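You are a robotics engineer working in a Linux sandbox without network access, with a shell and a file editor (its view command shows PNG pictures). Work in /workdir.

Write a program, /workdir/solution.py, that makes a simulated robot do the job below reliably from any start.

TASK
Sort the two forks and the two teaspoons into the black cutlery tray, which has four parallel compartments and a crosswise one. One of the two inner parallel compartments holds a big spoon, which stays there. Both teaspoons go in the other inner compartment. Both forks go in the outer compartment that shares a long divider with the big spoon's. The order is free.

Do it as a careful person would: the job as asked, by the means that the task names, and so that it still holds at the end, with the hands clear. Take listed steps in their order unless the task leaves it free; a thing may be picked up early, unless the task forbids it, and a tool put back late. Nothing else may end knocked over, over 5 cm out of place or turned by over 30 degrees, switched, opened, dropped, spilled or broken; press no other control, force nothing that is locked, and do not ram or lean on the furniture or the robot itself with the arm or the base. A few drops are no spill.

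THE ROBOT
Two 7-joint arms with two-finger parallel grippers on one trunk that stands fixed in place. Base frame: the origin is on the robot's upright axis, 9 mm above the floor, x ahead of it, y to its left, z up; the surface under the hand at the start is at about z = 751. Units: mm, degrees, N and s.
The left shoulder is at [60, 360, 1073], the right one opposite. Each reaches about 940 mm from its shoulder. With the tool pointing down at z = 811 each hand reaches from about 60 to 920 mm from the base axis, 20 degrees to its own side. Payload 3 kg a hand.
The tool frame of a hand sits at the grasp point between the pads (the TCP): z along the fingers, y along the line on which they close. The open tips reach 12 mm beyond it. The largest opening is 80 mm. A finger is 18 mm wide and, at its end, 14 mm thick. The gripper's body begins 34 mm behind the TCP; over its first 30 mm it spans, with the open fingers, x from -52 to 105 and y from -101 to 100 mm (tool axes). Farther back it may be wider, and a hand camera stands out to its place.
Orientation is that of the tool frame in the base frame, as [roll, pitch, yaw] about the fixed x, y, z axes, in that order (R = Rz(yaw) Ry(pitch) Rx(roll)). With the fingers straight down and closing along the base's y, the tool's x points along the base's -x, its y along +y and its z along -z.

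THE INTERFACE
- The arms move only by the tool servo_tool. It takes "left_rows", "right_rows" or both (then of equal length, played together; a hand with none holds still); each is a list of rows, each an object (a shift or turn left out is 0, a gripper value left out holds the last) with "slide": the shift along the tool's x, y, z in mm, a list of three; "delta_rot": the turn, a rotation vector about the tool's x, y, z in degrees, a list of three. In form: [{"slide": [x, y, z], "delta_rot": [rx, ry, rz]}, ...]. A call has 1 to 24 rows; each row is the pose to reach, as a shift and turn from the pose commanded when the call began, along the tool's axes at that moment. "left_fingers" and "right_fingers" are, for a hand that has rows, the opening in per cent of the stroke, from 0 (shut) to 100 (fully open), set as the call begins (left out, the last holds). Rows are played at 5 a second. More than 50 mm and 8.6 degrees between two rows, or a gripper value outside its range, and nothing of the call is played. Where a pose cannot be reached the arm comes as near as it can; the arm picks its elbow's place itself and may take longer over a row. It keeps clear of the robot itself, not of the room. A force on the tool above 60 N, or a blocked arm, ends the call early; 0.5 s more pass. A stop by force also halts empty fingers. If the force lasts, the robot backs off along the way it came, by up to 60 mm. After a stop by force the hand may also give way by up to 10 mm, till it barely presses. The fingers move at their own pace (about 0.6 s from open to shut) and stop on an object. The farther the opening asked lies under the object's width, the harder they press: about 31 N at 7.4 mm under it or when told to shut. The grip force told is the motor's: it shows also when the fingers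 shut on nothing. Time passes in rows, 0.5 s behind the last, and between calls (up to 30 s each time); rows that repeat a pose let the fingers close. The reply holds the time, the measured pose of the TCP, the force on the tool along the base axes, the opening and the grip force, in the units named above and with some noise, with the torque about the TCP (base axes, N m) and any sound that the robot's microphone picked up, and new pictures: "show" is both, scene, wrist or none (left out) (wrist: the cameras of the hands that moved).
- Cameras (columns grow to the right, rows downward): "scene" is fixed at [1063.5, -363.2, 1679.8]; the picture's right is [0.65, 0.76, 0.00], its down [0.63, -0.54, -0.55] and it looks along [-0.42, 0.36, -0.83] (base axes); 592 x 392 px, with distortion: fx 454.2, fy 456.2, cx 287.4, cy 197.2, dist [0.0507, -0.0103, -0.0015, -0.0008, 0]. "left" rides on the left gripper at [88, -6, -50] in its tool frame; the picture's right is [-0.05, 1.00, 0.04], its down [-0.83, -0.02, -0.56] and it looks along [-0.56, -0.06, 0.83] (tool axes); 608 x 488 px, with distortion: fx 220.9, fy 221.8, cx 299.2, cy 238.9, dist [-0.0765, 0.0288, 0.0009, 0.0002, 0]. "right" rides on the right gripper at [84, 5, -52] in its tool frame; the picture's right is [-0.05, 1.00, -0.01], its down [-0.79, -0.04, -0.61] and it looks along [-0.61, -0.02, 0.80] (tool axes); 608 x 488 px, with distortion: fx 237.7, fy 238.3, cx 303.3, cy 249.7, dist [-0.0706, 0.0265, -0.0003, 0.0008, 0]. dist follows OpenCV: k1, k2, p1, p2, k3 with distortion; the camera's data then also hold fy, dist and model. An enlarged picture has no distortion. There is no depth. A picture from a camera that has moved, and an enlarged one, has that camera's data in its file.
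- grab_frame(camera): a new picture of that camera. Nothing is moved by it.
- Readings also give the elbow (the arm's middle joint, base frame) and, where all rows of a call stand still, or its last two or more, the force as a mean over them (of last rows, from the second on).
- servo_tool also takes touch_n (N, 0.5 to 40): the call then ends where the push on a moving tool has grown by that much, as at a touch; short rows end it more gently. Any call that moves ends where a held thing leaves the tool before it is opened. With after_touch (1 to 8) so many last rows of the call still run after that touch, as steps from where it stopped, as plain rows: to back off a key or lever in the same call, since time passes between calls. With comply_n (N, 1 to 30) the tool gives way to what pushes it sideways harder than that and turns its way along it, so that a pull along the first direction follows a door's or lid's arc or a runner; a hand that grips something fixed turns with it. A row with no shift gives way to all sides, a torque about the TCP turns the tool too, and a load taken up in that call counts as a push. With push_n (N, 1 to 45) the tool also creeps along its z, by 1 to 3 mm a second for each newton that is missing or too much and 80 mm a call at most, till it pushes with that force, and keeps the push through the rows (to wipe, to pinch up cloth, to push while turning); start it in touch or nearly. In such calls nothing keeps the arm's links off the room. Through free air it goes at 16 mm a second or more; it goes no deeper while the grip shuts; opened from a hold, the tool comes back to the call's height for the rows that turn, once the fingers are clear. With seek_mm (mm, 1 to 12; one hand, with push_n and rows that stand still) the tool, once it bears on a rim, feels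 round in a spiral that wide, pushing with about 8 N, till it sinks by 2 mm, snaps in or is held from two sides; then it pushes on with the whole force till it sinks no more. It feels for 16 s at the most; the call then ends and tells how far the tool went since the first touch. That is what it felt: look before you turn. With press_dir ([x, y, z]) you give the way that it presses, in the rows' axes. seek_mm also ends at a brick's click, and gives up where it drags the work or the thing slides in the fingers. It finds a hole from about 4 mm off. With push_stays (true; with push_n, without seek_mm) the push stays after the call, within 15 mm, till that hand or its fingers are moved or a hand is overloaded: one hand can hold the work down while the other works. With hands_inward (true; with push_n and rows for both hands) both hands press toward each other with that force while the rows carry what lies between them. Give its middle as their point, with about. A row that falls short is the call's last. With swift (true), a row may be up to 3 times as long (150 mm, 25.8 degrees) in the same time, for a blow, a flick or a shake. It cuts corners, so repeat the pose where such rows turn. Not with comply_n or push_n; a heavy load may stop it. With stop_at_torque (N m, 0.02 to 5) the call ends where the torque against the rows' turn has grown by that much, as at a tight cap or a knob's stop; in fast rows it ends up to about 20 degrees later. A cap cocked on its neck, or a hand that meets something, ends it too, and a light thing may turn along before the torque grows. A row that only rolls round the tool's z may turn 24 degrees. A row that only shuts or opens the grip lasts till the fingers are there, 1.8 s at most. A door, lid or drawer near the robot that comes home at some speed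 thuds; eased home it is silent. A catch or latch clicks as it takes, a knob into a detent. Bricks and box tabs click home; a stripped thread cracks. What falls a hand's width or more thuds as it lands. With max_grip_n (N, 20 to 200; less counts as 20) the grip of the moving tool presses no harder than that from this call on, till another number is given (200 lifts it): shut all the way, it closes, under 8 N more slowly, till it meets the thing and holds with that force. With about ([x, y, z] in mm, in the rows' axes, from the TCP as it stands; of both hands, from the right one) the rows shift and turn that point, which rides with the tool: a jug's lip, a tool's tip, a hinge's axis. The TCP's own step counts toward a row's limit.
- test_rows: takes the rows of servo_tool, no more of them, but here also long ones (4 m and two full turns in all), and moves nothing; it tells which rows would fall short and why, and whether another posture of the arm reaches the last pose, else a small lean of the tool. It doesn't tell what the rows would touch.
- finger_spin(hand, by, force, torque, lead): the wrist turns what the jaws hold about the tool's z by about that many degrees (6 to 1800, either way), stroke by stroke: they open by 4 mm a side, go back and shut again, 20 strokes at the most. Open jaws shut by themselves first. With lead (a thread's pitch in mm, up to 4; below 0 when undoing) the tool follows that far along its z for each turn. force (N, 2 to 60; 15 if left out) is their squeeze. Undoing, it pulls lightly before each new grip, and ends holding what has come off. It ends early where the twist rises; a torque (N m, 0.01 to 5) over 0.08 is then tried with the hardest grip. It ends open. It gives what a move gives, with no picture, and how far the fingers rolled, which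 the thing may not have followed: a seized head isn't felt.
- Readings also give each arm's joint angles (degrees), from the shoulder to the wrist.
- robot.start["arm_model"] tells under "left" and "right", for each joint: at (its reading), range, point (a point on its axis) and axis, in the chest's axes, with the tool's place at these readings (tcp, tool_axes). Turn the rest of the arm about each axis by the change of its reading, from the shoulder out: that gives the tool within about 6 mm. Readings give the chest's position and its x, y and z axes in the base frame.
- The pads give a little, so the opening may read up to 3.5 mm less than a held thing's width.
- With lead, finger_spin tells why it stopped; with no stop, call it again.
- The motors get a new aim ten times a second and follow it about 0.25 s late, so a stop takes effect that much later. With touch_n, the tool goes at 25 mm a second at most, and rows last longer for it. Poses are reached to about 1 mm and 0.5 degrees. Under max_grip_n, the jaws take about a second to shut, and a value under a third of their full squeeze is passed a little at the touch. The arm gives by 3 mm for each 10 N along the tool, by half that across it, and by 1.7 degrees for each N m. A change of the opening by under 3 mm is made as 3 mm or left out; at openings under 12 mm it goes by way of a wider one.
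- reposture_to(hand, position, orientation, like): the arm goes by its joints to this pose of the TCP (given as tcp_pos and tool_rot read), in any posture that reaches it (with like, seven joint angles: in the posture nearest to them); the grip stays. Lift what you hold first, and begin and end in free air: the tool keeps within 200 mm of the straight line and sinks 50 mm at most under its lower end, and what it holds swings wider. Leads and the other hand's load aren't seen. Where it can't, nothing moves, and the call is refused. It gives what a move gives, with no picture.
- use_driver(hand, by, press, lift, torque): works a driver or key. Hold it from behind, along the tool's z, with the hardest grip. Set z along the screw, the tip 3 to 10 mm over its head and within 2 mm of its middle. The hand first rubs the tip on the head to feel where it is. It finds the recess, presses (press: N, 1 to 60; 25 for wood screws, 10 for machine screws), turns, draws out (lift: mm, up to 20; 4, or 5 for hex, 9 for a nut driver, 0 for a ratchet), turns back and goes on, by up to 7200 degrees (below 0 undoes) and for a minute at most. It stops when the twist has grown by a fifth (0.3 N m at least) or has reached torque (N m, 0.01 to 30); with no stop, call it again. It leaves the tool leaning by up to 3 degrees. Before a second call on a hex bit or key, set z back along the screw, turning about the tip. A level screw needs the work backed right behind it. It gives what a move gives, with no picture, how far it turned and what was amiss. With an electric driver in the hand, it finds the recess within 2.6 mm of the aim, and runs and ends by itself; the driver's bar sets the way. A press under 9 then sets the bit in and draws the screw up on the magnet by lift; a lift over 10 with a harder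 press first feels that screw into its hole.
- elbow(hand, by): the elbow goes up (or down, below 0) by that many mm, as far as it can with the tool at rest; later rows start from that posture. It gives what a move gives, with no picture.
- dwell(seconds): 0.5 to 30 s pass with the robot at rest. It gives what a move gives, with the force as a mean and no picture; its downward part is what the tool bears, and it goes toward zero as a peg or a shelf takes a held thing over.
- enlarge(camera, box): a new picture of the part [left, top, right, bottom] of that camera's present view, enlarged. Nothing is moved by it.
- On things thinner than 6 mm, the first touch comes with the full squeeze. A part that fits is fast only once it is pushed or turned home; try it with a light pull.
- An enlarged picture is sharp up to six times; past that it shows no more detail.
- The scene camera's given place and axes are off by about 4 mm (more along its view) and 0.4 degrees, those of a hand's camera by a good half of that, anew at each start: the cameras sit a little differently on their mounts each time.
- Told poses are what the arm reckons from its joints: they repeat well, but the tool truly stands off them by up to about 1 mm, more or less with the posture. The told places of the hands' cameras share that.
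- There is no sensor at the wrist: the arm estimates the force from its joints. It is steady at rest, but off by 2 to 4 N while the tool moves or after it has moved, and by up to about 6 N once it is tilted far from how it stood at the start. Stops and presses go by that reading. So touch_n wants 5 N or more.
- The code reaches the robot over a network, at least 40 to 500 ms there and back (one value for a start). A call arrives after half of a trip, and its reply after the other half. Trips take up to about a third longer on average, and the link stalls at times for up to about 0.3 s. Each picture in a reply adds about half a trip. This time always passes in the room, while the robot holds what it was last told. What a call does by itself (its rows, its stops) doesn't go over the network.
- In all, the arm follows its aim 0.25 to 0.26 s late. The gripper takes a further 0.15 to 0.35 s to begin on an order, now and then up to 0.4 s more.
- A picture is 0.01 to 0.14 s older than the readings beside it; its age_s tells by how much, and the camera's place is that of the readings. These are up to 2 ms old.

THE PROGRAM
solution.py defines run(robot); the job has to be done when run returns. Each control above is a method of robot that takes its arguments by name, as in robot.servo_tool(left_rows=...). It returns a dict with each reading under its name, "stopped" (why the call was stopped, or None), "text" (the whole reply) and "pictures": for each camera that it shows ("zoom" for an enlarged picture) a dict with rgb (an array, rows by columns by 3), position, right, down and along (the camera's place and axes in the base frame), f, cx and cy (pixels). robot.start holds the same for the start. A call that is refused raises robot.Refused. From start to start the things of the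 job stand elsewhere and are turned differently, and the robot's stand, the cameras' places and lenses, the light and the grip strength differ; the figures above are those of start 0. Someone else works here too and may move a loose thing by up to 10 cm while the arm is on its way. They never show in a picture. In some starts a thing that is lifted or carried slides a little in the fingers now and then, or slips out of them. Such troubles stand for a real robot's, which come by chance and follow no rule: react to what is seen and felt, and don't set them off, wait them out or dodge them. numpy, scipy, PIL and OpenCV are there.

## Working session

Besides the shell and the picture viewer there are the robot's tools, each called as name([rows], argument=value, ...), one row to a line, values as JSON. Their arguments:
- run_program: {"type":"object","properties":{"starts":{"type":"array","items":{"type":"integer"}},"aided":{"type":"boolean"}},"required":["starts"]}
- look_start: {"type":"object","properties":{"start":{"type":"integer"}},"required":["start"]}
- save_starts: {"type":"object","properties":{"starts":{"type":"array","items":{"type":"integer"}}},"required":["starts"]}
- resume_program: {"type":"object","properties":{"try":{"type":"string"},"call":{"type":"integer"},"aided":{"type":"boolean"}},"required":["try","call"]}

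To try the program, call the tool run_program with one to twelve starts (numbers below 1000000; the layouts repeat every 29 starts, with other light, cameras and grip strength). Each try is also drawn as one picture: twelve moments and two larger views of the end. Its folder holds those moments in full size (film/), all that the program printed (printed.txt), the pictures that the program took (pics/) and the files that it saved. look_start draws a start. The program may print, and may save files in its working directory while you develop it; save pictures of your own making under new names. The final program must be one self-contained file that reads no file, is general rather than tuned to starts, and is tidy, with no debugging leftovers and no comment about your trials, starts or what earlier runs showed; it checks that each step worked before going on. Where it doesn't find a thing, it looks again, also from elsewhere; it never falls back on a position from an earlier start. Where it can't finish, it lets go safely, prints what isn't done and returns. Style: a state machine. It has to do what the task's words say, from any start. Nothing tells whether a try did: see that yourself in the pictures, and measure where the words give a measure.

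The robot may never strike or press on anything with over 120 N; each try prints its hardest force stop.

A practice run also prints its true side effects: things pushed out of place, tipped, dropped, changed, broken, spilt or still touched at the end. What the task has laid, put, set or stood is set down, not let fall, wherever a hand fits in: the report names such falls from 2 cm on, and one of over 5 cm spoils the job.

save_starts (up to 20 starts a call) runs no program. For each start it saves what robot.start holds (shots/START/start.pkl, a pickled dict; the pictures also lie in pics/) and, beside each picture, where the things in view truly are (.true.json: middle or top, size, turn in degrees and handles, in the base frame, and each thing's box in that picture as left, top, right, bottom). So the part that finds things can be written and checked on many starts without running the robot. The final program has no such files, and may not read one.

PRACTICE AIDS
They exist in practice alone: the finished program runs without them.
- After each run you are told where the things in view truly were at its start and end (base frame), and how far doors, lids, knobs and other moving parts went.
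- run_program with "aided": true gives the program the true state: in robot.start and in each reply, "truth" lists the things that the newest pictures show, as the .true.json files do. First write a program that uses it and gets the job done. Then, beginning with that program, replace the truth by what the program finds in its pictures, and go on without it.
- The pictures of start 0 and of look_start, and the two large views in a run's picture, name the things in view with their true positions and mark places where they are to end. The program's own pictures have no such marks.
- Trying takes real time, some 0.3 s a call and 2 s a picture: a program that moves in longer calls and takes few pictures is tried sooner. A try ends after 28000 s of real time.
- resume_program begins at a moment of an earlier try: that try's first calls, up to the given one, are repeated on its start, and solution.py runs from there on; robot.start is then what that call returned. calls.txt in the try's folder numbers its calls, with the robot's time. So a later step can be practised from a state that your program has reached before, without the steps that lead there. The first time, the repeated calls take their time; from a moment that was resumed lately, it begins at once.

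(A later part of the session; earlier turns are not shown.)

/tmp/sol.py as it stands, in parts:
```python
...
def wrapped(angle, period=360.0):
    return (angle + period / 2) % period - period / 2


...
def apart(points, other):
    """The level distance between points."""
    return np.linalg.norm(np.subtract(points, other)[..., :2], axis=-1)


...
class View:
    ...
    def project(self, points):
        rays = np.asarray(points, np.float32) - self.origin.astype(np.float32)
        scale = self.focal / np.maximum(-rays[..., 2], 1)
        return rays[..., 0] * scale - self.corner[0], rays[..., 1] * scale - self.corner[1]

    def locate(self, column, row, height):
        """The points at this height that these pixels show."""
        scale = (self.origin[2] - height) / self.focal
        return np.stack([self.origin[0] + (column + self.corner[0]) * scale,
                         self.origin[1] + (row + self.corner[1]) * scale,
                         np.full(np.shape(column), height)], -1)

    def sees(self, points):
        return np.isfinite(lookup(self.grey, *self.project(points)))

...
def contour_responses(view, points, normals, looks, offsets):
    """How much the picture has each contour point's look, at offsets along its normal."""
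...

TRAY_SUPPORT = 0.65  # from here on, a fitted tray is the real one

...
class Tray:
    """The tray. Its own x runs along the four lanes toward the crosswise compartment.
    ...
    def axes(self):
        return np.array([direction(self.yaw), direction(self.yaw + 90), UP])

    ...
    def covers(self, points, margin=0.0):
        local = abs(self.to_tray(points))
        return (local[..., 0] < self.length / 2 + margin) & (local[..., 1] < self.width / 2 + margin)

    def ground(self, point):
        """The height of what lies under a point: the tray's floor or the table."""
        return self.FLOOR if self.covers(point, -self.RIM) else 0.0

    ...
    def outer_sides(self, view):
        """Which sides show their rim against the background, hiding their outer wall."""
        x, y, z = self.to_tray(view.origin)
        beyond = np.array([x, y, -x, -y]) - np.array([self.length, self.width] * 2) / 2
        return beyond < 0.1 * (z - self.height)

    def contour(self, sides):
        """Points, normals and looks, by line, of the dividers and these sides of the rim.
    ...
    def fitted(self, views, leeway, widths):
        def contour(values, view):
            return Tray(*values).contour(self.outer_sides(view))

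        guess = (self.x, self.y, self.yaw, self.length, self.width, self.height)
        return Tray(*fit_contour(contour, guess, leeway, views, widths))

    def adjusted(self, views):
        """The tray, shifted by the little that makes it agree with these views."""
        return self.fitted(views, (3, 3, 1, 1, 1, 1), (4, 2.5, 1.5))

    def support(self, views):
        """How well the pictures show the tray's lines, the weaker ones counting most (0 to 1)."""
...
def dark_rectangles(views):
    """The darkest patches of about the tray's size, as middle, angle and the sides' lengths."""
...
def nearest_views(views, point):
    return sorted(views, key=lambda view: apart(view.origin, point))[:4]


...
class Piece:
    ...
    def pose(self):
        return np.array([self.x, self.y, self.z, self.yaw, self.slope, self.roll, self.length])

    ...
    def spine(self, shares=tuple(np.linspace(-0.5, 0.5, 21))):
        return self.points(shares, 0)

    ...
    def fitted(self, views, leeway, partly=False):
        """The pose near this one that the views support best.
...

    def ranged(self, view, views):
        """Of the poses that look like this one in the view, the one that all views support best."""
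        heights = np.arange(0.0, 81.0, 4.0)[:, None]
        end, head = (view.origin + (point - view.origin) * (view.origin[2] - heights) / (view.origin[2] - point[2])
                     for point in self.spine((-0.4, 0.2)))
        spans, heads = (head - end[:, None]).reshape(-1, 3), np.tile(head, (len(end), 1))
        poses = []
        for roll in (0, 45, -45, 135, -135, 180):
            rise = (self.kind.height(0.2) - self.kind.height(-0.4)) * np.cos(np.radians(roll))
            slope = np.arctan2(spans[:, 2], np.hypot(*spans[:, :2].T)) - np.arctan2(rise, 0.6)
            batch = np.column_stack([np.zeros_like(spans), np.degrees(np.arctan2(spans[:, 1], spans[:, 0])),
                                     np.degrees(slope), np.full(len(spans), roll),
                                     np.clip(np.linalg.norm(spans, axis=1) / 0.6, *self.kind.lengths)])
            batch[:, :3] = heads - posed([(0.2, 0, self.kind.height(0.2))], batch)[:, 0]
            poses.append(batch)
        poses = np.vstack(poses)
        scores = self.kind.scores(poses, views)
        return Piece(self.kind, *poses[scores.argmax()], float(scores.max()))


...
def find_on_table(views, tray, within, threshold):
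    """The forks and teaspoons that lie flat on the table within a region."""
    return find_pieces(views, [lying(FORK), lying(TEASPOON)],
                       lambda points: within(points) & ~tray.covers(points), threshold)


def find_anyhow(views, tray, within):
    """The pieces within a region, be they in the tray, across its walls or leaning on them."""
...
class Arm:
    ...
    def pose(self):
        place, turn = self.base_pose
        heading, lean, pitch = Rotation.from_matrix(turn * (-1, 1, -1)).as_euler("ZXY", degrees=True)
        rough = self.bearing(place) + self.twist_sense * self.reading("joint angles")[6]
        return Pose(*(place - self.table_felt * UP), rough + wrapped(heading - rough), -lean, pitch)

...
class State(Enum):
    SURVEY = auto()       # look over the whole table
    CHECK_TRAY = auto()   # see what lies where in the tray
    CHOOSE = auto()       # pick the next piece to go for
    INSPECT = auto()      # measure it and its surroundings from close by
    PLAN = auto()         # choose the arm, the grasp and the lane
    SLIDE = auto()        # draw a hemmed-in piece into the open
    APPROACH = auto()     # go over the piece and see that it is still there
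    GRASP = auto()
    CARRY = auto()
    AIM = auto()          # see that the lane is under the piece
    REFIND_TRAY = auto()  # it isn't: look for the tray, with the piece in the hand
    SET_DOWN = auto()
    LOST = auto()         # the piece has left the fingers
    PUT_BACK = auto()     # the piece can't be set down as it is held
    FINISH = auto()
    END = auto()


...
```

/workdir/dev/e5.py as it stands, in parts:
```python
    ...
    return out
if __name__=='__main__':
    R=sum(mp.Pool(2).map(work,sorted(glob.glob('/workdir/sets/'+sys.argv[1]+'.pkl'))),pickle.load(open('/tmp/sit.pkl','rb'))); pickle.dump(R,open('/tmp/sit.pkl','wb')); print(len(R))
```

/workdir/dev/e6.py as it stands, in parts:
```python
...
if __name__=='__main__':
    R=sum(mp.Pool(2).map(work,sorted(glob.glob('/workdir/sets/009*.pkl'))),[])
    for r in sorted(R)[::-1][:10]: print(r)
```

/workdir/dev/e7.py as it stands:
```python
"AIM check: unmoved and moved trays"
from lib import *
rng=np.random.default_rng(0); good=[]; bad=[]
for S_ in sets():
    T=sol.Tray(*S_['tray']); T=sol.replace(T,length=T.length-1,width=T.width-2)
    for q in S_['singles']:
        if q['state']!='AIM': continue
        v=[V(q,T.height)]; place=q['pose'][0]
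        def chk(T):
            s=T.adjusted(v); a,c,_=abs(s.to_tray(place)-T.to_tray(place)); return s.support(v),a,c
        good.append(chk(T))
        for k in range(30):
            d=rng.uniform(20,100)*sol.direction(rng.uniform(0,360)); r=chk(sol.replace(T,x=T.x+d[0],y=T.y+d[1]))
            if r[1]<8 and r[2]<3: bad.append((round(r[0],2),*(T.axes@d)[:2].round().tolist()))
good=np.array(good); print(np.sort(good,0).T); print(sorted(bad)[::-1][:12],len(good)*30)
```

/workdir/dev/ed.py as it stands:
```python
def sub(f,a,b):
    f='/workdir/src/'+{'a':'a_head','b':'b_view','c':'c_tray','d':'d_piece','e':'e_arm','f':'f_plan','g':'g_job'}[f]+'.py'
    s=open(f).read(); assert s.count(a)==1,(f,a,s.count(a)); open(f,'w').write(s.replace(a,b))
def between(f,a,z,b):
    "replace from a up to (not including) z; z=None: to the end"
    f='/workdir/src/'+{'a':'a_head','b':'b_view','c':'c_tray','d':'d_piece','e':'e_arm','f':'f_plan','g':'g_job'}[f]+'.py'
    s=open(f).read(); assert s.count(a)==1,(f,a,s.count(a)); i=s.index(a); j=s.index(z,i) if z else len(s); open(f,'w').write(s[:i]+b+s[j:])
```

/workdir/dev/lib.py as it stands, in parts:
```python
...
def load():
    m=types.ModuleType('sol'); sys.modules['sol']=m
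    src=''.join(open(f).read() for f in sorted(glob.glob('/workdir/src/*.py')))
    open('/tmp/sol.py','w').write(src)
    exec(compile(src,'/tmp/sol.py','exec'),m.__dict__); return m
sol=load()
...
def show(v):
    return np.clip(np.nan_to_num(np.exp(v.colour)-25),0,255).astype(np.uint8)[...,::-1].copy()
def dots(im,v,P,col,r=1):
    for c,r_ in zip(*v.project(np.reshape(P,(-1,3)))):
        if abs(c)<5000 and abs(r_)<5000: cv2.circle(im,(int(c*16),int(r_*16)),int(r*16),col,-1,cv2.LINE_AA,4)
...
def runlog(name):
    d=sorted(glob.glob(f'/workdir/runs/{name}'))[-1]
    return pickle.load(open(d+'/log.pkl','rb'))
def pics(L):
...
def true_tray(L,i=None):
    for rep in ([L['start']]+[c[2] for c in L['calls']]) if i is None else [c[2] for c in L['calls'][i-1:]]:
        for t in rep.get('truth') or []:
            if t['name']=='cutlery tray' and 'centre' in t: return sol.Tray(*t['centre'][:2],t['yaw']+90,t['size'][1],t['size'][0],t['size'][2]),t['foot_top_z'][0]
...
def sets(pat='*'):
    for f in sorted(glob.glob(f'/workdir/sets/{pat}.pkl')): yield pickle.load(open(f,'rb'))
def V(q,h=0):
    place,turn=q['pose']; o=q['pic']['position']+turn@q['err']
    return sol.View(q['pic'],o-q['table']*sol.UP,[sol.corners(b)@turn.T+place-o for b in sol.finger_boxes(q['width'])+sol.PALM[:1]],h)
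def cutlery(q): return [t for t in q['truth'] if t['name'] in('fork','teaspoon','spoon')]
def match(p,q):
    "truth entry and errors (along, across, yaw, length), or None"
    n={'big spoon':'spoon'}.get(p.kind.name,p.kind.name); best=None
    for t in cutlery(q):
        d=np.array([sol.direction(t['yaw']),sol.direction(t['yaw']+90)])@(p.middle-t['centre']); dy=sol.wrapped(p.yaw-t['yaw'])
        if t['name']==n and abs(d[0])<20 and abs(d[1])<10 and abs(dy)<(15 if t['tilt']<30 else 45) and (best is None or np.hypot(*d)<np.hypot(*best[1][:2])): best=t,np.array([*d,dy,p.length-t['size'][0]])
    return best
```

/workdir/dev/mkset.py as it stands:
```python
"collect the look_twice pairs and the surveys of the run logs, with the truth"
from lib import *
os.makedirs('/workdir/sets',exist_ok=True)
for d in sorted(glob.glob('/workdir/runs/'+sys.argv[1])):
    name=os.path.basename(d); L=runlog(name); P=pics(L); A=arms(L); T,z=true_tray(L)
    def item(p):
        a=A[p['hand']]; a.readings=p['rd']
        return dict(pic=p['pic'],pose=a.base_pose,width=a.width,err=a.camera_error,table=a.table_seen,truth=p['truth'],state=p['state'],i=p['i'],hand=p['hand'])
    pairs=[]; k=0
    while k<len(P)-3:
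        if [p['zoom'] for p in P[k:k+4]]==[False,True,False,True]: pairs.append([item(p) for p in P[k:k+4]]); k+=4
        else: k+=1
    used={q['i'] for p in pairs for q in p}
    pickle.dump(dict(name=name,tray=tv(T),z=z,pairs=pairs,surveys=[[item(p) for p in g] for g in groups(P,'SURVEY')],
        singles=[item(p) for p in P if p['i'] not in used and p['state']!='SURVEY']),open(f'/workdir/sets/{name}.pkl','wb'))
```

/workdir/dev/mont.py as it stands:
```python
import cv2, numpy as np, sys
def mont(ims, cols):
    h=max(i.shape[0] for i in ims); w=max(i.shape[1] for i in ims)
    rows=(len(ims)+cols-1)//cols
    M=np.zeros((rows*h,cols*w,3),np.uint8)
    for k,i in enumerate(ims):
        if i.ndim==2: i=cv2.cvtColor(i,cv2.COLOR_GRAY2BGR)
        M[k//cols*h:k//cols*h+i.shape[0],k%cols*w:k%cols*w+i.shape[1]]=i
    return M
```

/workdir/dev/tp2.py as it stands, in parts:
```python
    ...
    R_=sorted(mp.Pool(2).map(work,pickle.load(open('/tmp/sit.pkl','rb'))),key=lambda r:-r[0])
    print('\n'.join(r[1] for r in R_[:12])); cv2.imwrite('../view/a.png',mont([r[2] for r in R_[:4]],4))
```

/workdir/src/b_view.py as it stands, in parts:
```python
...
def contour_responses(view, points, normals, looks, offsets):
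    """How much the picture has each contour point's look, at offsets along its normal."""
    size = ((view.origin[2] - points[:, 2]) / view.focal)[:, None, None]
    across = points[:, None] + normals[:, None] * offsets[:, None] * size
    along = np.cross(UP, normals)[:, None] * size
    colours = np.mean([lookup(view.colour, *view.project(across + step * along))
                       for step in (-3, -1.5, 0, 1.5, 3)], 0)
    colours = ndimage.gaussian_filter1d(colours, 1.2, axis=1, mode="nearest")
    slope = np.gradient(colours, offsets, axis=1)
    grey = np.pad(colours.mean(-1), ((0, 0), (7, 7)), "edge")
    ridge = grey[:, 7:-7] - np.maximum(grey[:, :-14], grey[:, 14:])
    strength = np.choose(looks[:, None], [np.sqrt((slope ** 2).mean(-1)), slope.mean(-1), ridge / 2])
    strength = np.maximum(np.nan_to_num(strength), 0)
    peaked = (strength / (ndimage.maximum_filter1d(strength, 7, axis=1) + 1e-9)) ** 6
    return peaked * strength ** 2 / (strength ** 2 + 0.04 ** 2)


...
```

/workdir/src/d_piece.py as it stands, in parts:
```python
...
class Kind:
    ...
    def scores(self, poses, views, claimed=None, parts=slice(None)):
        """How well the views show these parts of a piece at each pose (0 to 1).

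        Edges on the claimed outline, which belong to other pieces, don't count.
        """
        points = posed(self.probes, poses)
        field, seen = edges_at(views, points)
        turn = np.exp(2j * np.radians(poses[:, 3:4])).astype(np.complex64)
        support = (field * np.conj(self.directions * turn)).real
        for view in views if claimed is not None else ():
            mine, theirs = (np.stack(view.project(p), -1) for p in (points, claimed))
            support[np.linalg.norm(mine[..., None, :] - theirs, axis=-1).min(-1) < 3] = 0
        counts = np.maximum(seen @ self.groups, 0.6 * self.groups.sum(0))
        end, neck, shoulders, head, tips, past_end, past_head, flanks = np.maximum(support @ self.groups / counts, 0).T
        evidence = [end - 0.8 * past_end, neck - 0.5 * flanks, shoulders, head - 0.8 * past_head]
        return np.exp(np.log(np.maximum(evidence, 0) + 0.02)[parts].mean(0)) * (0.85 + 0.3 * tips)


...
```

```bash
cd /workdir/dev && export OMP_NUM_THREADS=1 OPENBLAS_NUM_THREADS=1 && python mkset.py '011*' && cat > ends.py <<'E'
from lib import *
for d in sorted(glob.glob('/workdir/runs/'+sys.argv[1])):
    L=runlog(os.path.basename(d)); P=[p for p in pics(L) if p['state']=='CHECK_TRAY' and not p['zoom']]
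    if not P: continue
    T,z=true_tray(L); out=[]
    for n in('fork','teaspoon'):
        c=sorted([t for t in P[-1]['truth'] if t['name']==n and T.covers(t['centre'])],key=lambda t:t['centre'][2])
        if len(c)==2: dd=T.axes@np.subtract(c[1]['centre'],c[0]['centre']); out.append(f"{n[:4]} d{dd[0]:4.0f}{dd[1]:4.0f}{dd[2]:3.0f} a{sol.wrapped(c[1]['yaw']-c[0]['yaw']):5.0f} tilt {c[0]['tilt']:3d} {c[1]['tilt']:3d}")
    print(f'{d[14:]:12}',' | '.join(out))
E
python ends.py '0[01][7801]*'; grep -v "APPROACH\|AIM\|CHOOSE\|found" ../runs/011_start7/trace.txt | grep "CARRY\|PLAN" | cut -c1-120
```

```text
007_start0   fork d   2   1  4 a    1 tilt   0   1 | teas d   2   6  1 a   -3 tilt  13   3
008_start1   fork d  -1   0  4 a   -1 tilt   0   0 | teas d  -1  -2  3 a    2 tilt  13   2
008_start12  fork d  -1   2  4 a    1 tilt   0   0 | teas d   0   0  4 a   -5 tilt  18   0
008_start13  fork d   3  -5  4 a    1 tilt   0   0 | teas d   1  -7  2 a    3 tilt  18   3
008_start17  fork d  -1   1  3 a    0 tilt   0   0 | teas d  -1   1  3 a    5 tilt  13   2
008_start2   
008_start6   teas d   0   0  4 a    0 tilt   5   5
010_start12  fork d   5 210  0 a    0 tilt   0   0 | teas d   1  -1  4 a   -2 tilt  18   6
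010_start14  fork d   1  -1  5 a    1 tilt   0   1 | teas d   2   1  4 a    2 tilt  13   3
010_start15  fork d   2   1  4 a    0 tilt   0   1 | teas d   1   6  2 a   -3 tilt  13   3
010_start2   teas d   1   5  3 a   -1 tilt  13   1
010_start4   fork d   1   3  4 a   -1 tilt   0   1 | teas d   1   1  3 a    2 tilt  13   3
010_start6   fork d  22 -11  9 a -166 tilt   0   9 | teas d   1   3  4 a    1 tilt  13   9
011_start12  fork d   0  -1  4 a    0 tilt   0   0 | teas d   1  -1  4 a   -1 tilt  18  17
011_start16  fork d  -2  -1  4 a    1 tilt   0   0 | teas d   1   2  4 a   -3 tilt   5   1
011_start2   fork d  -2  -3  4 a   -1 tilt   0   0 | teas d   2   1  5 a   -4 tilt  18   8
011_start3   fork d   2  -1  4 a    1 tilt   0   1 | teas d   2   2  3 a    1 tilt  13   6
011_start31  fork d   0   0  4 a   -1 tilt   0   0 | teas d   1  -1  4 a    5 tilt  13   0
011_start33  fork d -20  -1  7 a  179 tilt   0   4 | teas d   1   1  4 a    3 tilt  13   3
011_start41  fork d  15  -8  5 a  179 tilt   0  11 | teas d  24  -6  9 a  -14 tilt  18 165
011_start5   fork d  -3  -3  4 a   -1 tilt   0   0 | teas d   0   0  4 a   -6 tilt  18   0
011_start7   fork d  -1  10  2 a   -2 tilt   0   2 | teas d   4  -4  2 a -158 tilt  18   6
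30 PLAN r c1.5 [738 -323 14 21 0 0] o24 True lane 1 (0s)
50 PLAN r c2.0 [641 -154 18 -13 0 0] o24 False lane 1 (0s)
55 CARRY r hold 1,17,-0,1 c0.0 [658 102 21 96 0 0] low18 w4.8 (0s)
75 PLAN r c4.3 [805 -397 16 26 0 1] o24 False lane 1 (1s)
81 CARRY r hold 2,14,0,-1 c2.6 [658 103 18 96 0 0] low19 w4.8 (0s)
102 PLAN l c1.2 [491 544 14 -78 0 0] o24 True lane 3 (0s)
108 CARRY l hold 2,13,0,1 c0.8 [526 88 17 -84 0 0] low19 w5.3 (0s)
127 PLAN l c2.3 [657 523 14 -129 0 0] o24 True lane 3 (0s)
133 CARRY l hold -9,13,-0,1 c0.1 [525 82 17 -84 0 0] low17 w6.5 (0s)
```

```bash
cd /workdir/dev && export OMP_NUM_THREADS=1 OPENBLAS_NUM_THREADS=1 && cat > e8.py <<'E'
from lib import *
ims=[]
for S_ in sets(sys.argv[1]):
    T=sol.Tray(*S_['tray']); T=sol.replace(T,length=T.length-1,width=T.width-2); o=[]
    for pr in S_['pairs']:
        if pr[0]['state']!='CHECK_TRAY': continue
        vs=[V(pr[k]) for k in(0,2,1,3)]; a=T.adjusted(vs); s=a.support(vs); o.append(f"{pr[0]['hand'][0]}{s*100:.0f}")
        if s<0.66:
            for v in vs[:1]:
                im=np.clip(show(v)*1.5,0,255).astype(np.uint8); dots(im,v,a.contour(a.outer_sides(v))[0][::3],(0,255,0),1.2)
                c,r=map(int,v.project(a.middle)); im=im[max(r-200,0):r+200,max(c-210,0):c+210]; ims.append(im)
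    print(S_['name'],*o)
if ims: cv2.imwrite('../view/a.png',mont(ims[:3],3))
E
python e8.py '011*'
```

```text
011_start12 l67 l72 r74 r75 r74 l71 r75
011_start16 l79 r77 r78 l78 l78
011_start2 l68 r74 r74 l68 l68
011_start3 l67 l67 l68 r65 r65 l68 r65
011_start31 l83 l83 l83 r81 r80
011_start33 l73 l73 l73 r71 r71
011_start41 l75 l79 r82 r82 r82 r82 r82 r83 l78 r86 r83
011_start5 l84 r63 r66 r63 r67 l87 l88
011_start7 l86 r82 r83 l88 l89
```

View /workdir/view/a.png

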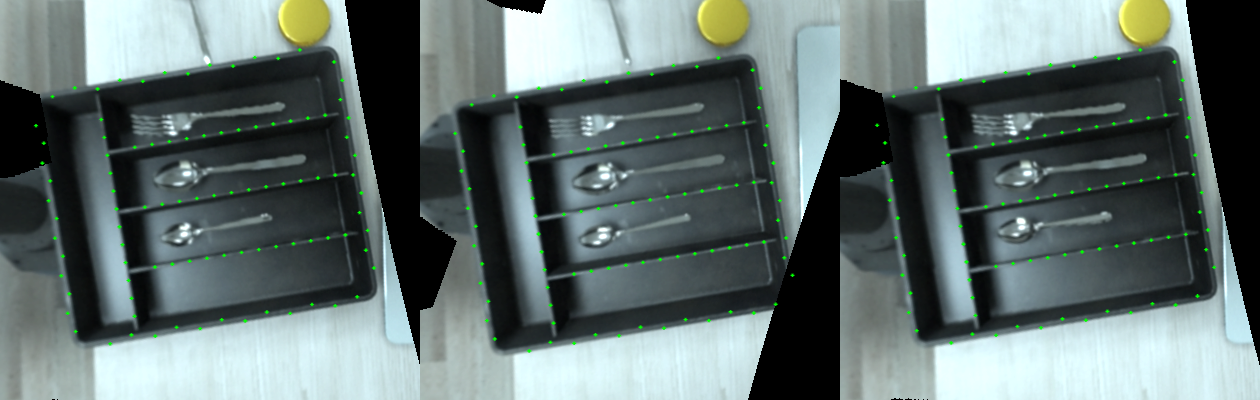

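```bash
cd /workdir/dev && export OMP_NUM_THREADS=1 OPENBLAS_NUM_THREADS=1 && cat > e9.py <<'E'
from lib import *
import multiprocessing as mp
cv2.setNumThreads(1)
def shares(t,views):
    total,count=np.zeros(8),np.zeros(8); offsets=np.arange(-6,6.1,0.5)
    for view in views:
        sides=t.outer_sides(view); points,normals,looks=t.contour(sides)
        found=sol.contour_responses(view,points,normals,looks,offsets)[:,abs(offsets)<=2.5]; shown=np.concatenate([np.ones(4,bool),sides])
        total[shown]+=found.max(1).reshape(-1,36).sum(1); count[shown]+=view.sees(points).reshape(-1,36).sum(1)
    return np.where(count>5,100*total/np.maximum(count,1),-1).astype(int).tolist()
def work(f):
    S_=pickle.load(open(f,'rb')); rng=np.random.default_rng(0)
    T=sol.Tray(*S_['tray']); T=sol.replace(T,length=T.length-1,width=T.width-2); good=[]; moved=[]; first=[]
    prs=[pr for pr in S_['pairs'] if pr[0]['state']=='CHECK_TRAY']; prs=[prs[0],[p for p in prs if p[0]['hand']=='right'][0]]
    for k,vs in enumerate([[V(q) for q in S_['surveys'][0]]]+[[V(pr[k]) for k in(0,2,1,3)] for pr in prs]):
        near=sol.nearest_views(vs,T.middle); a=T.adjusted(near); good.append((round(a.support(near),2),S_['name'],k,shares(a,near)))
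        for d in [T.axes[0]*x for x in(-80,-60,-30,-15,15,30,60,80)]+[T.axes[1]*x for x in(-72,72,15,-15)]:
            m=sol.replace(T,x=T.x+d[0],y=T.y+d[1]).adjusted(near)
            if sol.apart(m.middle,T.middle)>8: moved.append((round(m.support(near),2),S_['name'],k,(T.axes@d)[:2].round().tolist(),shares(m,near)))
        fits=[]
        for middle,angle,sides in sol.dark_rectangles(vs):
            for turn in(0,180):
                n=sol.nearest_views(vs,middle); t=sol.Tray(*middle[:2],angle+turn+90*np.argmax(sides),max(sides),min(sides),50).fitted(n,(15,15,4,15,15,3),(8,5,3,2,2,1.5))
                fits.append((t.support(n),sol.apart(t.middle,T.middle)<8 and abs(sol.wrapped(t.yaw-T.yaw))<3))
        first.append((round(max([s for s,ok in fits if ok]+[0]),2),round(max([s for s,ok in fits if not ok]),2),S_['name'],k))
    return good,moved,first
if __name__=='__main__':
    R=mp.Pool(2).map(work,sorted(glob.glob('/workdir/sets/'+sys.argv[1])))
    g,m,f=[sum([r[i] for r in R],[]) for i in range(3)]
    print(*sorted(g)[:6],'',*sorted(m)[::-1][:8],'',*sorted(f,key=lambda r:r[0]-r[1])[:8],sep='\n')
E
time python e9.py '01[01]*'
```

```text
(0.63, '011_start5', 2, [70, 45, 20, 62, 94, 62, 89, 90])
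(0.65, '011_start3', 2, [65, 69, 86, 15, 56, 90, 92, 93])
(0.67, '010_start12', 1, [21, 33, 81, 84, 95, 92, 94, 88])
(0.67, '011_start12', 1, [19, 34, 79, 80, 95, 91, 95, 93])
(0.67, '011_start3', 1, [74, 70, 74, 18, 59, 93, 94, 94])
(0.68, '011_start2', 1, [72, 75, 85, 18, 65, 91, 91, 87])

(0.62, '011_start31', 2, [-80.0, -0.0], [94, 94, 93, 6, 59, 86, -1, 92])
(0.58, '011_start3', 2, [-80.0, -0.0], [65, 71, 79, 12, 55, 90, -1, 86])
(0.56, '011_start33', 2, [-80.0, -0.0], [72, 80, 87, 4, 61, 90, -1, 92])
(0.52, '010_start14', 1, [80.0, 0.0], [73, 66, 68, 75, -1, 82, 4, 88])
(0.52, '010_start14', 1, [60.0, 0.0], [73, 66, 68, 75, -1, 82, 3, 88])
(0.5, '011_start3', 2, [-60.0, -0.0], [65, 71, 79, 3, 49, 90, -1, 85])
(0.5, '011_start2', 2, [-30.0, -0.0], [71, 76, 88, 8, 28, 95, 31, 94])
(0.5, '011_start16', 2, [-80.0, -0.0], [67, 74, 79, 2, 66, 85, -1, 88])

(0, 0.73, '010_start4', 2)
(0, 0.61, '011_start33', 2)
(0, 0.59, '011_start33', 1)
(0, 0.54, '010_start4', 1)
(0, 0.21, '011_start3', 2)
(0, 0.19, '011_start16', 2)
(0, 0.17, '011_start3', 1)
(0, 0.17, '011_start31', 2)
real	0m39.149s
user	1m12.759s
sys	0m1.305s
```

```bash
cd /workdir/dev && export OMP_NUM_THREADS=1 OPENBLAS_NUM_THREADS=1 && sed -i "s/^    print(\*sorted(g).*/    print([x[0] for x in sorted(g)[:12]],sorted(g)[0],[x[0] for x in sorted(m)[::-1][:12]],[x[:2] for x in sorted([r for r in f if r[3]==0],key=lambda r:r[0]-r[1])],sum(r[0]==0 for r in f),sep='\\\\n')/" e9.py && python e9.py '01[01]*' && cp ../src/b_view.py /tmp/b.py && python - <<'E'
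from ed import *
sub('b','''    ridge = grey[:, 7:-7] - np.maximum(grey[:, :-14], grey[:, 14:])
''','''    ridge = grey[:, 7:-7] - np.average(np.sort([grey[:, :-14], grey[:, 14:]], 0), 0, (0.35, 0.65))
''')
E
python e9.py '01[01]*'
```

```text
[0.63, 0.65, 0.67, 0.67, 0.67, 0.68, 0.71, 0.72, 0.73, 0.73, 0.74, 0.74]
(0.63, '011_start5', 2, [70, 45, 20, 62, 94, 62, 89, 90])
[0.62, 0.58, 0.56, 0.52, 0.52, 0.5, 0.5, 0.5, 0.5, 0.5, 0.47, 0.47]
[(0.79, 0.65), (0.85, 0.69), (0.79, 0.6), (0.89, 0.62), (0.84, 0.54), (0.84, 0.54), (0.89, 0.59), (0.9, 0.56), (0.82, 0.48), (0.88, 0.54), (0.87, 0.52), (0.88, 0.52), (0.88, 0.52), (0.9, 0.54), (0.91, 0.54)]
13
[0.85, 0.87, 0.87, 0.87, 0.87, 0.87, 0.87, 0.87, 0.88, 0.88, 0.88, 0.88]
(0.85, '010_start14', 2, [93, 95, 93, 96, 58, 81, 72, 87])
[0.66, 0.64, 0.6, 0.57, 0.57, 0.56, 0.56, 0.56, 0.55, 0.55, 0.55, 0.54]
[(0.88, 0.72), (0.87, 0.66), (0.91, 0.7), (0.89, 0.59), (0.89, 0.59), (0.93, 0.63), (0.92, 0.6), (0.89, 0.56), (0.87, 0.54), (0.91, 0.58), (0.87, 0.53), (0.9, 0.55), (0.92, 0.57), (0.94, 0.58), (0.93, 0.57)]
13
```

```bash
cd /workdir/dev && export OMP_NUM_THREADS=1 OPENBLAS_NUM_THREADS=1 && python - <<'E'
from ed import *
sub('c','TRAY_SUPPORT = 0.65','TRAY_SUPPORT = 0.7')
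sub('d','''    def ranged(''','''    def resting(self, views, ground, face_up):
        """The pose near this one that the views support best, lying on level ground on this face."""
        piece = replace(self, z=ground, slope=0, roll=0)
        if not face_up:
            piece = replace(piece, slope=-4.5, roll=180)
            piece = replace(piece, z=2 * ground + 1 - piece.spine()[:, 2].min())
        return piece.fitted(views, (4, 1.5, 0.5, 1, 0, 3, 6))

    def ranged(''')
E
python e7.py | cut -c1-170 | awk 'NR<=1 || /\]/' ; cat > e10.py <<'E'
"resting hypotheses on pieces near the ground"
from lib import *
import multiprocessing as mp
cv2.setNumThreads(1)
def work(a):
    f,state=a; S_=pickle.load(open(f,'rb')); T=sol.Tray(*S_['tray']); out=[]
    for pr in S_['pairs']:
        if pr[0]['state']!=state: continue
        Z=[V(pr[1]),V(pr[3])]; ctr=Z[0].locate(*np.mean(np.nonzero(np.isfinite(Z[0].grey)),1)[::-1],0)
        c=[t for t in cutlery(pr[1]) if t['name']!='spoon']
        if not c: continue
        t=min(c,key=lambda t:sol.apart(t['centre'],ctr))
        if sol.apart(t['centre'],ctr)>70: continue
        within=lambda p:sol.apart(p,t['centre'])<30
        ps=(sol.find_on_table(Z,T,within,.41) if t['tilt']<5 and not T.covers(t['centre']) else []) or sol.find_anyhow(Z,T,within)
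        for p in ps:
            m=match(p,pr[1])
            if m and m[0] is t:
                g=T.ground(p.middle); up,dn=p.resting(Z,g,True),p.resting(Z,g,False)
                out.append((t['tilt'],round(t['centre'][2]-S_['z']-g),t['name'][:4],S_['name'][9:],pr[0]['i'],round(p.score,2),round(up.score,2),round(dn.score,2),p.pose[[2,4,5]].round().tolist()))
    return out
if __name__=='__main__':
    R=sum(mp.Pool(2).map(work,[(f,'CARRY') for f in glob.glob('/workdir/sets/009*')]+[(f,'INSPECT') for f in glob.glob('/workdir/sets/011*')],1),[])
    fl=[r for r in R if r[0]<6 and r[1]<16]
    print('flat: free-up',np.percentile([r[5]-r[6] for r in fl],(0,50,90,100)),'up-dn',np.percentile([r[6]-r[7] for r in fl],(0,10,50)),'up',np.percentile([r[6] for r in fl],(0,10,50)))
    for r in sorted(r for r in R if r not in fl): print(*r)
E
time python e10.py
```

```text
[[0.66 0.67 0.69 0.74 0.74 0.75 0.75 0.76 0.76 0.76 0.77 0.77 0.77 0.77 0.78 0.78 0.78 0.79 0.8  0.8  0.8  0.8  0.8  0.81 0.81 0.83 0.83 0.83 0.83 0.83 0.83
  0.88 0.88 0.88 0.89 0.89 0.89 0.89 0.9  0.9  0.9  0.9  0.9  0.9  0.91 0.91 0.91 0.91 0.91 0.91 0.91 0.91 0.92 0.92 0.93 0.93 0.96]
  0.49 0.49 0.52 0.53 0.53 0.55 0.57 0.57 0.6  0.61 0.63 0.77 0.83 0.94 0.97 1.02 1.07 1.07 1.11 1.32 1.68 1.81 1.95 2.32 2.73 6.07]
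  0.84 0.91 0.93 0.93 0.98 1.01 1.02 1.03 1.05 1.08 1.08 1.17 1.19 1.19 1.21 1.23 1.26 1.38 1.44 1.62 1.63 1.72 1.77 1.85 1.88 2.46]]
flat: free-up [-0.08  0.01  0.01  0.07] up-dn [0.35 0.36 0.43] up [0.51 0.56 0.61]
3 48 fork 5 42 0.64 0.25 0.21 [41.0, 2.0, 0.0]
5 44 fork 3 63 0.68 0.41 0.26 [35.0, -7.0, 4.0]
13 7 teas 2 80 0.62 0.6 0.16 [0.0, 0.0, -16.0]
13 7 teas 3 139 0.71 0.69 0.2 [2.0, 1.0, -16.0]
13 7 teas 41 164 0.47 0.45 0.17 [5.0, 3.0, -17.0]
13 7 teas 5 41 0.43 0.48 0.17 [-3.0, -4.0, 10.0]
13 7 teas 5 41 0.53 0.51 0.18 [0.0, 0.0, -14.0]
18 7 teas 11 74 0.53 0.49 0.25 [6.0, 2.0, 18.0]
18 7 teas 3 169 0.61 0.6 0.15 [4.0, 0.0, 15.0]
18 7 teas 41 150 0.58 0.56 0.17 [-1.0, 0.0, 14.0]
18 7 teas 7 71 0.65 0.61 0.16 [3.0, -1.0, 14.0]
18 7 teas 8 75 0.65 0.66 0.18 [4.0, -0.0, 16.0]
18 7 teas 8 104 0.71 0.68 0.2 [5.0, 0.0, 14.0]
18 8 teas 2 66 0.57 0.55 0.19 [1.0, -1.0, 11.0]
18 8 teas 4 161 0.63 0.58 0.18 [4.0, -0.0, 16.0]
19 39 fork 5 133 0.53 0.25 0.16 [33.0, 20.0, -4.0]
21 15 fork 8 43 0.64 0.57 0.2 [9.0, -1.0, 19.0]
24 34 fork 3 92 0.64 0.39 0.18 [33.0, -23.0, 0.0]
25 29 teas 7 186 0.55 0.33 0.14 [28.0, -24.0, 3.0]
28 30 teas 7 158 0.57 0.29 0.18 [28.0, -26.0, -14.0]
150 6 teas 4 115 0.59 0.53 0.2 [-1.0, 1.0, -8.0]
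155 5 teas 41 183 0.56 0.51 0.19 [-3.0, -5.0, 16.0]
168 11 fork 9 76 0.52 0.46 0.28 [8.0, 8.0, 9.0]
176 8 teas 11 124 0.46 0.39 0.17 [-14.0, -6.0, 16.0]
176 8 teas 41 200 0.59 0.4 0.22 [2.0, -14.0, -1.0]
176 8 teas 41 206 0.57 0.45 0.24 [1.0, -14.0, 30.0]
176 8 teas 41 224 0.6 0.45 0.23 [4.0, -13.0, 16.0]
176 8 teas 41 235 0.63 0.43 0.22 [4.0, -11.0, 6.0]
176 8 teas 41 248 0.64 0.45 0.23 [4.0, -11.0, 9.0]
176 8 teas 41 261 0.67 0.46 0.24 [4.0, -11.0, 8.0]
176 8 teas 41 278 0.65 0.45 0.24 [6.0, -9.0, 13.0]
176 8 teas 41 289 0.65 0.46 0.24 [5.0, -10.0, 14.0]
176 8 teas 41 302 0.65 0.46 0.24 [5.0, -9.0, 14.0]
176 8 teas 41 313 0.7 0.51 0.24 [5.0, -12.0, 9.0]
176 8 teas 41 326 0.69 0.54 0.24 [5.0, -12.0, 10.0]
176 8 teas 41 337 0.63 0.46 0.25 [2.0, -13.0, -2.0]
176 8 teas 41 348 0.64 0.46 0.24 [2.0, -14.0, -5.0]
176 8 teas 41 359 0.64 0.47 0.25 [-3.0, -2.0, 15.0]
176 8 teas 41 394 0.71 0.53 0.24 [4.0, -11.0, 8.0]
176 8 teas 5 73 0.57 0.45 0.21 [0.0, -12.0, -13.0]
real	1m24.959s
user	2m10.569s
sys	0m1.742s
```

```bash
cd /workdir/dev && export OMP_NUM_THREADS=1 OPENBLAS_NUM_THREADS=1 && python - <<'E'
from ed import *
sub('d','''        support = (field * np.conj(self.directions * turn)).real
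''','''        directions = np.where(abs(wrapped(poses[:, 5:6])) < 90, self.directions, self.directions.conj())
        support = (field * np.conj(directions * turn)).real
''')
sub('d','(4, 1.5, 0.5, 1, 0, 3, 6)','(4, 1.5, 0.5, 1, 0, 8, 6)')
E
time python e10.py
```

```text
flat: free-up [-0.08  0.    0.01  0.07] up-dn [0.11 0.13 0.19] up [0.52 0.56 0.62]
3 48 fork 5 42 0.64 0.25 0.33 [41.0, 2.0, 0.0]
5 44 fork 3 63 0.68 0.41 0.46 [35.0, -7.0, 4.0]
13 7 teas 2 80 0.62 0.62 0.42 [0.0, 0.0, -16.0]
13 7 teas 3 139 0.71 0.71 0.52 [2.0, 1.0, -16.0]
13 7 teas 41 164 0.46 0.45 0.4 [-2.0, -1.0, -11.0]
13 7 teas 5 41 0.43 0.49 0.47 [-3.0, -4.0, 10.0]
13 7 teas 5 41 0.53 0.53 0.47 [0.0, 0.0, -14.0]
18 7 teas 11 74 0.52 0.48 0.38 [4.0, -4.0, -6.0]
18 7 teas 3 169 0.61 0.61 0.41 [4.0, 0.0, 15.0]
18 7 teas 41 150 0.58 0.57 0.42 [-1.0, 0.0, 13.0]
18 7 teas 7 71 0.65 0.64 0.47 [3.0, -1.0, 14.0]
18 7 teas 8 75 0.65 0.67 0.51 [4.0, -0.0, 16.0]
18 7 teas 8 104 0.71 0.71 0.49 [5.0, 0.0, 14.0]
18 8 teas 2 66 0.57 0.58 0.46 [1.0, -1.0, 11.0]
18 8 teas 4 161 0.62 0.61 0.42 [4.0, -0.0, 17.0]
19 39 fork 5 133 0.53 0.25 0.26 [33.0, 20.0, -4.0]
21 15 fork 8 43 0.64 0.6 0.42 [9.0, -1.0, 19.0]
24 34 fork 3 92 0.64 0.39 0.38 [33.0, -23.0, 0.0]
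25 29 teas 7 186 0.55 0.34 0.31 [28.0, -24.0, 3.0]
28 30 teas 7 158 0.57 0.3 0.26 [28.0, -26.0, -14.0]
150 6 teas 4 115 0.68 0.54 0.55 [6.0, 5.0, -154.0]
155 5 teas 41 183 0.66 0.51 0.51 [4.0, 7.0, 154.0]
168 11 fork 9 76 0.5 0.48 0.41 [9.0, -0.0, -15.0]
176 8 teas 11 124 0.46 0.38 0.39 [-14.0, -6.0, 16.0]
176 8 teas 41 200 0.66 0.49 0.63 [7.0, -2.0, 177.0]
176 8 teas 41 206 0.67 0.46 0.64 [7.0, -3.0, 180.0]
176 8 teas 41 224 0.67 0.48 0.64 [8.0, -2.0, 175.0]
176 8 teas 41 235 0.74 0.45 0.69 [6.0, -2.0, 181.0]
176 8 teas 41 248 0.74 0.47 0.7 [7.0, -2.0, 181.0]
176 8 teas 41 261 0.75 0.5 0.71 [7.0, -3.0, 180.0]
176 8 teas 41 278 0.75 0.53 0.73 [8.0, -2.0, 177.0]
176 8 teas 41 289 0.74 0.53 0.71 [7.0, -3.0, 177.0]
176 8 teas 41 302 0.74 0.53 0.72 [7.0, -2.0, 179.0]
176 8 teas 41 313 0.79 0.53 0.75 [7.0, -3.0, 182.0]
176 8 teas 41 326 0.78 0.56 0.75 [7.0, -2.0, 180.0]
176 8 teas 41 337 0.75 0.54 0.72 [7.0, -2.0, 177.0]
176 8 teas 41 348 0.75 0.53 0.72 [7.0, -2.0, 177.0]
176 8 teas 41 359 0.75 0.54 0.73 [8.0, -2.0, 178.0]
176 8 teas 41 394 0.79 0.56 0.75 [7.0, -2.0, 181.0]
176 8 teas 5 73 0.6 0.46 0.59 [3.0, -4.0, 188.0]
real	1m32.740s
user	2m25.450s
sys	0m1.871s
```

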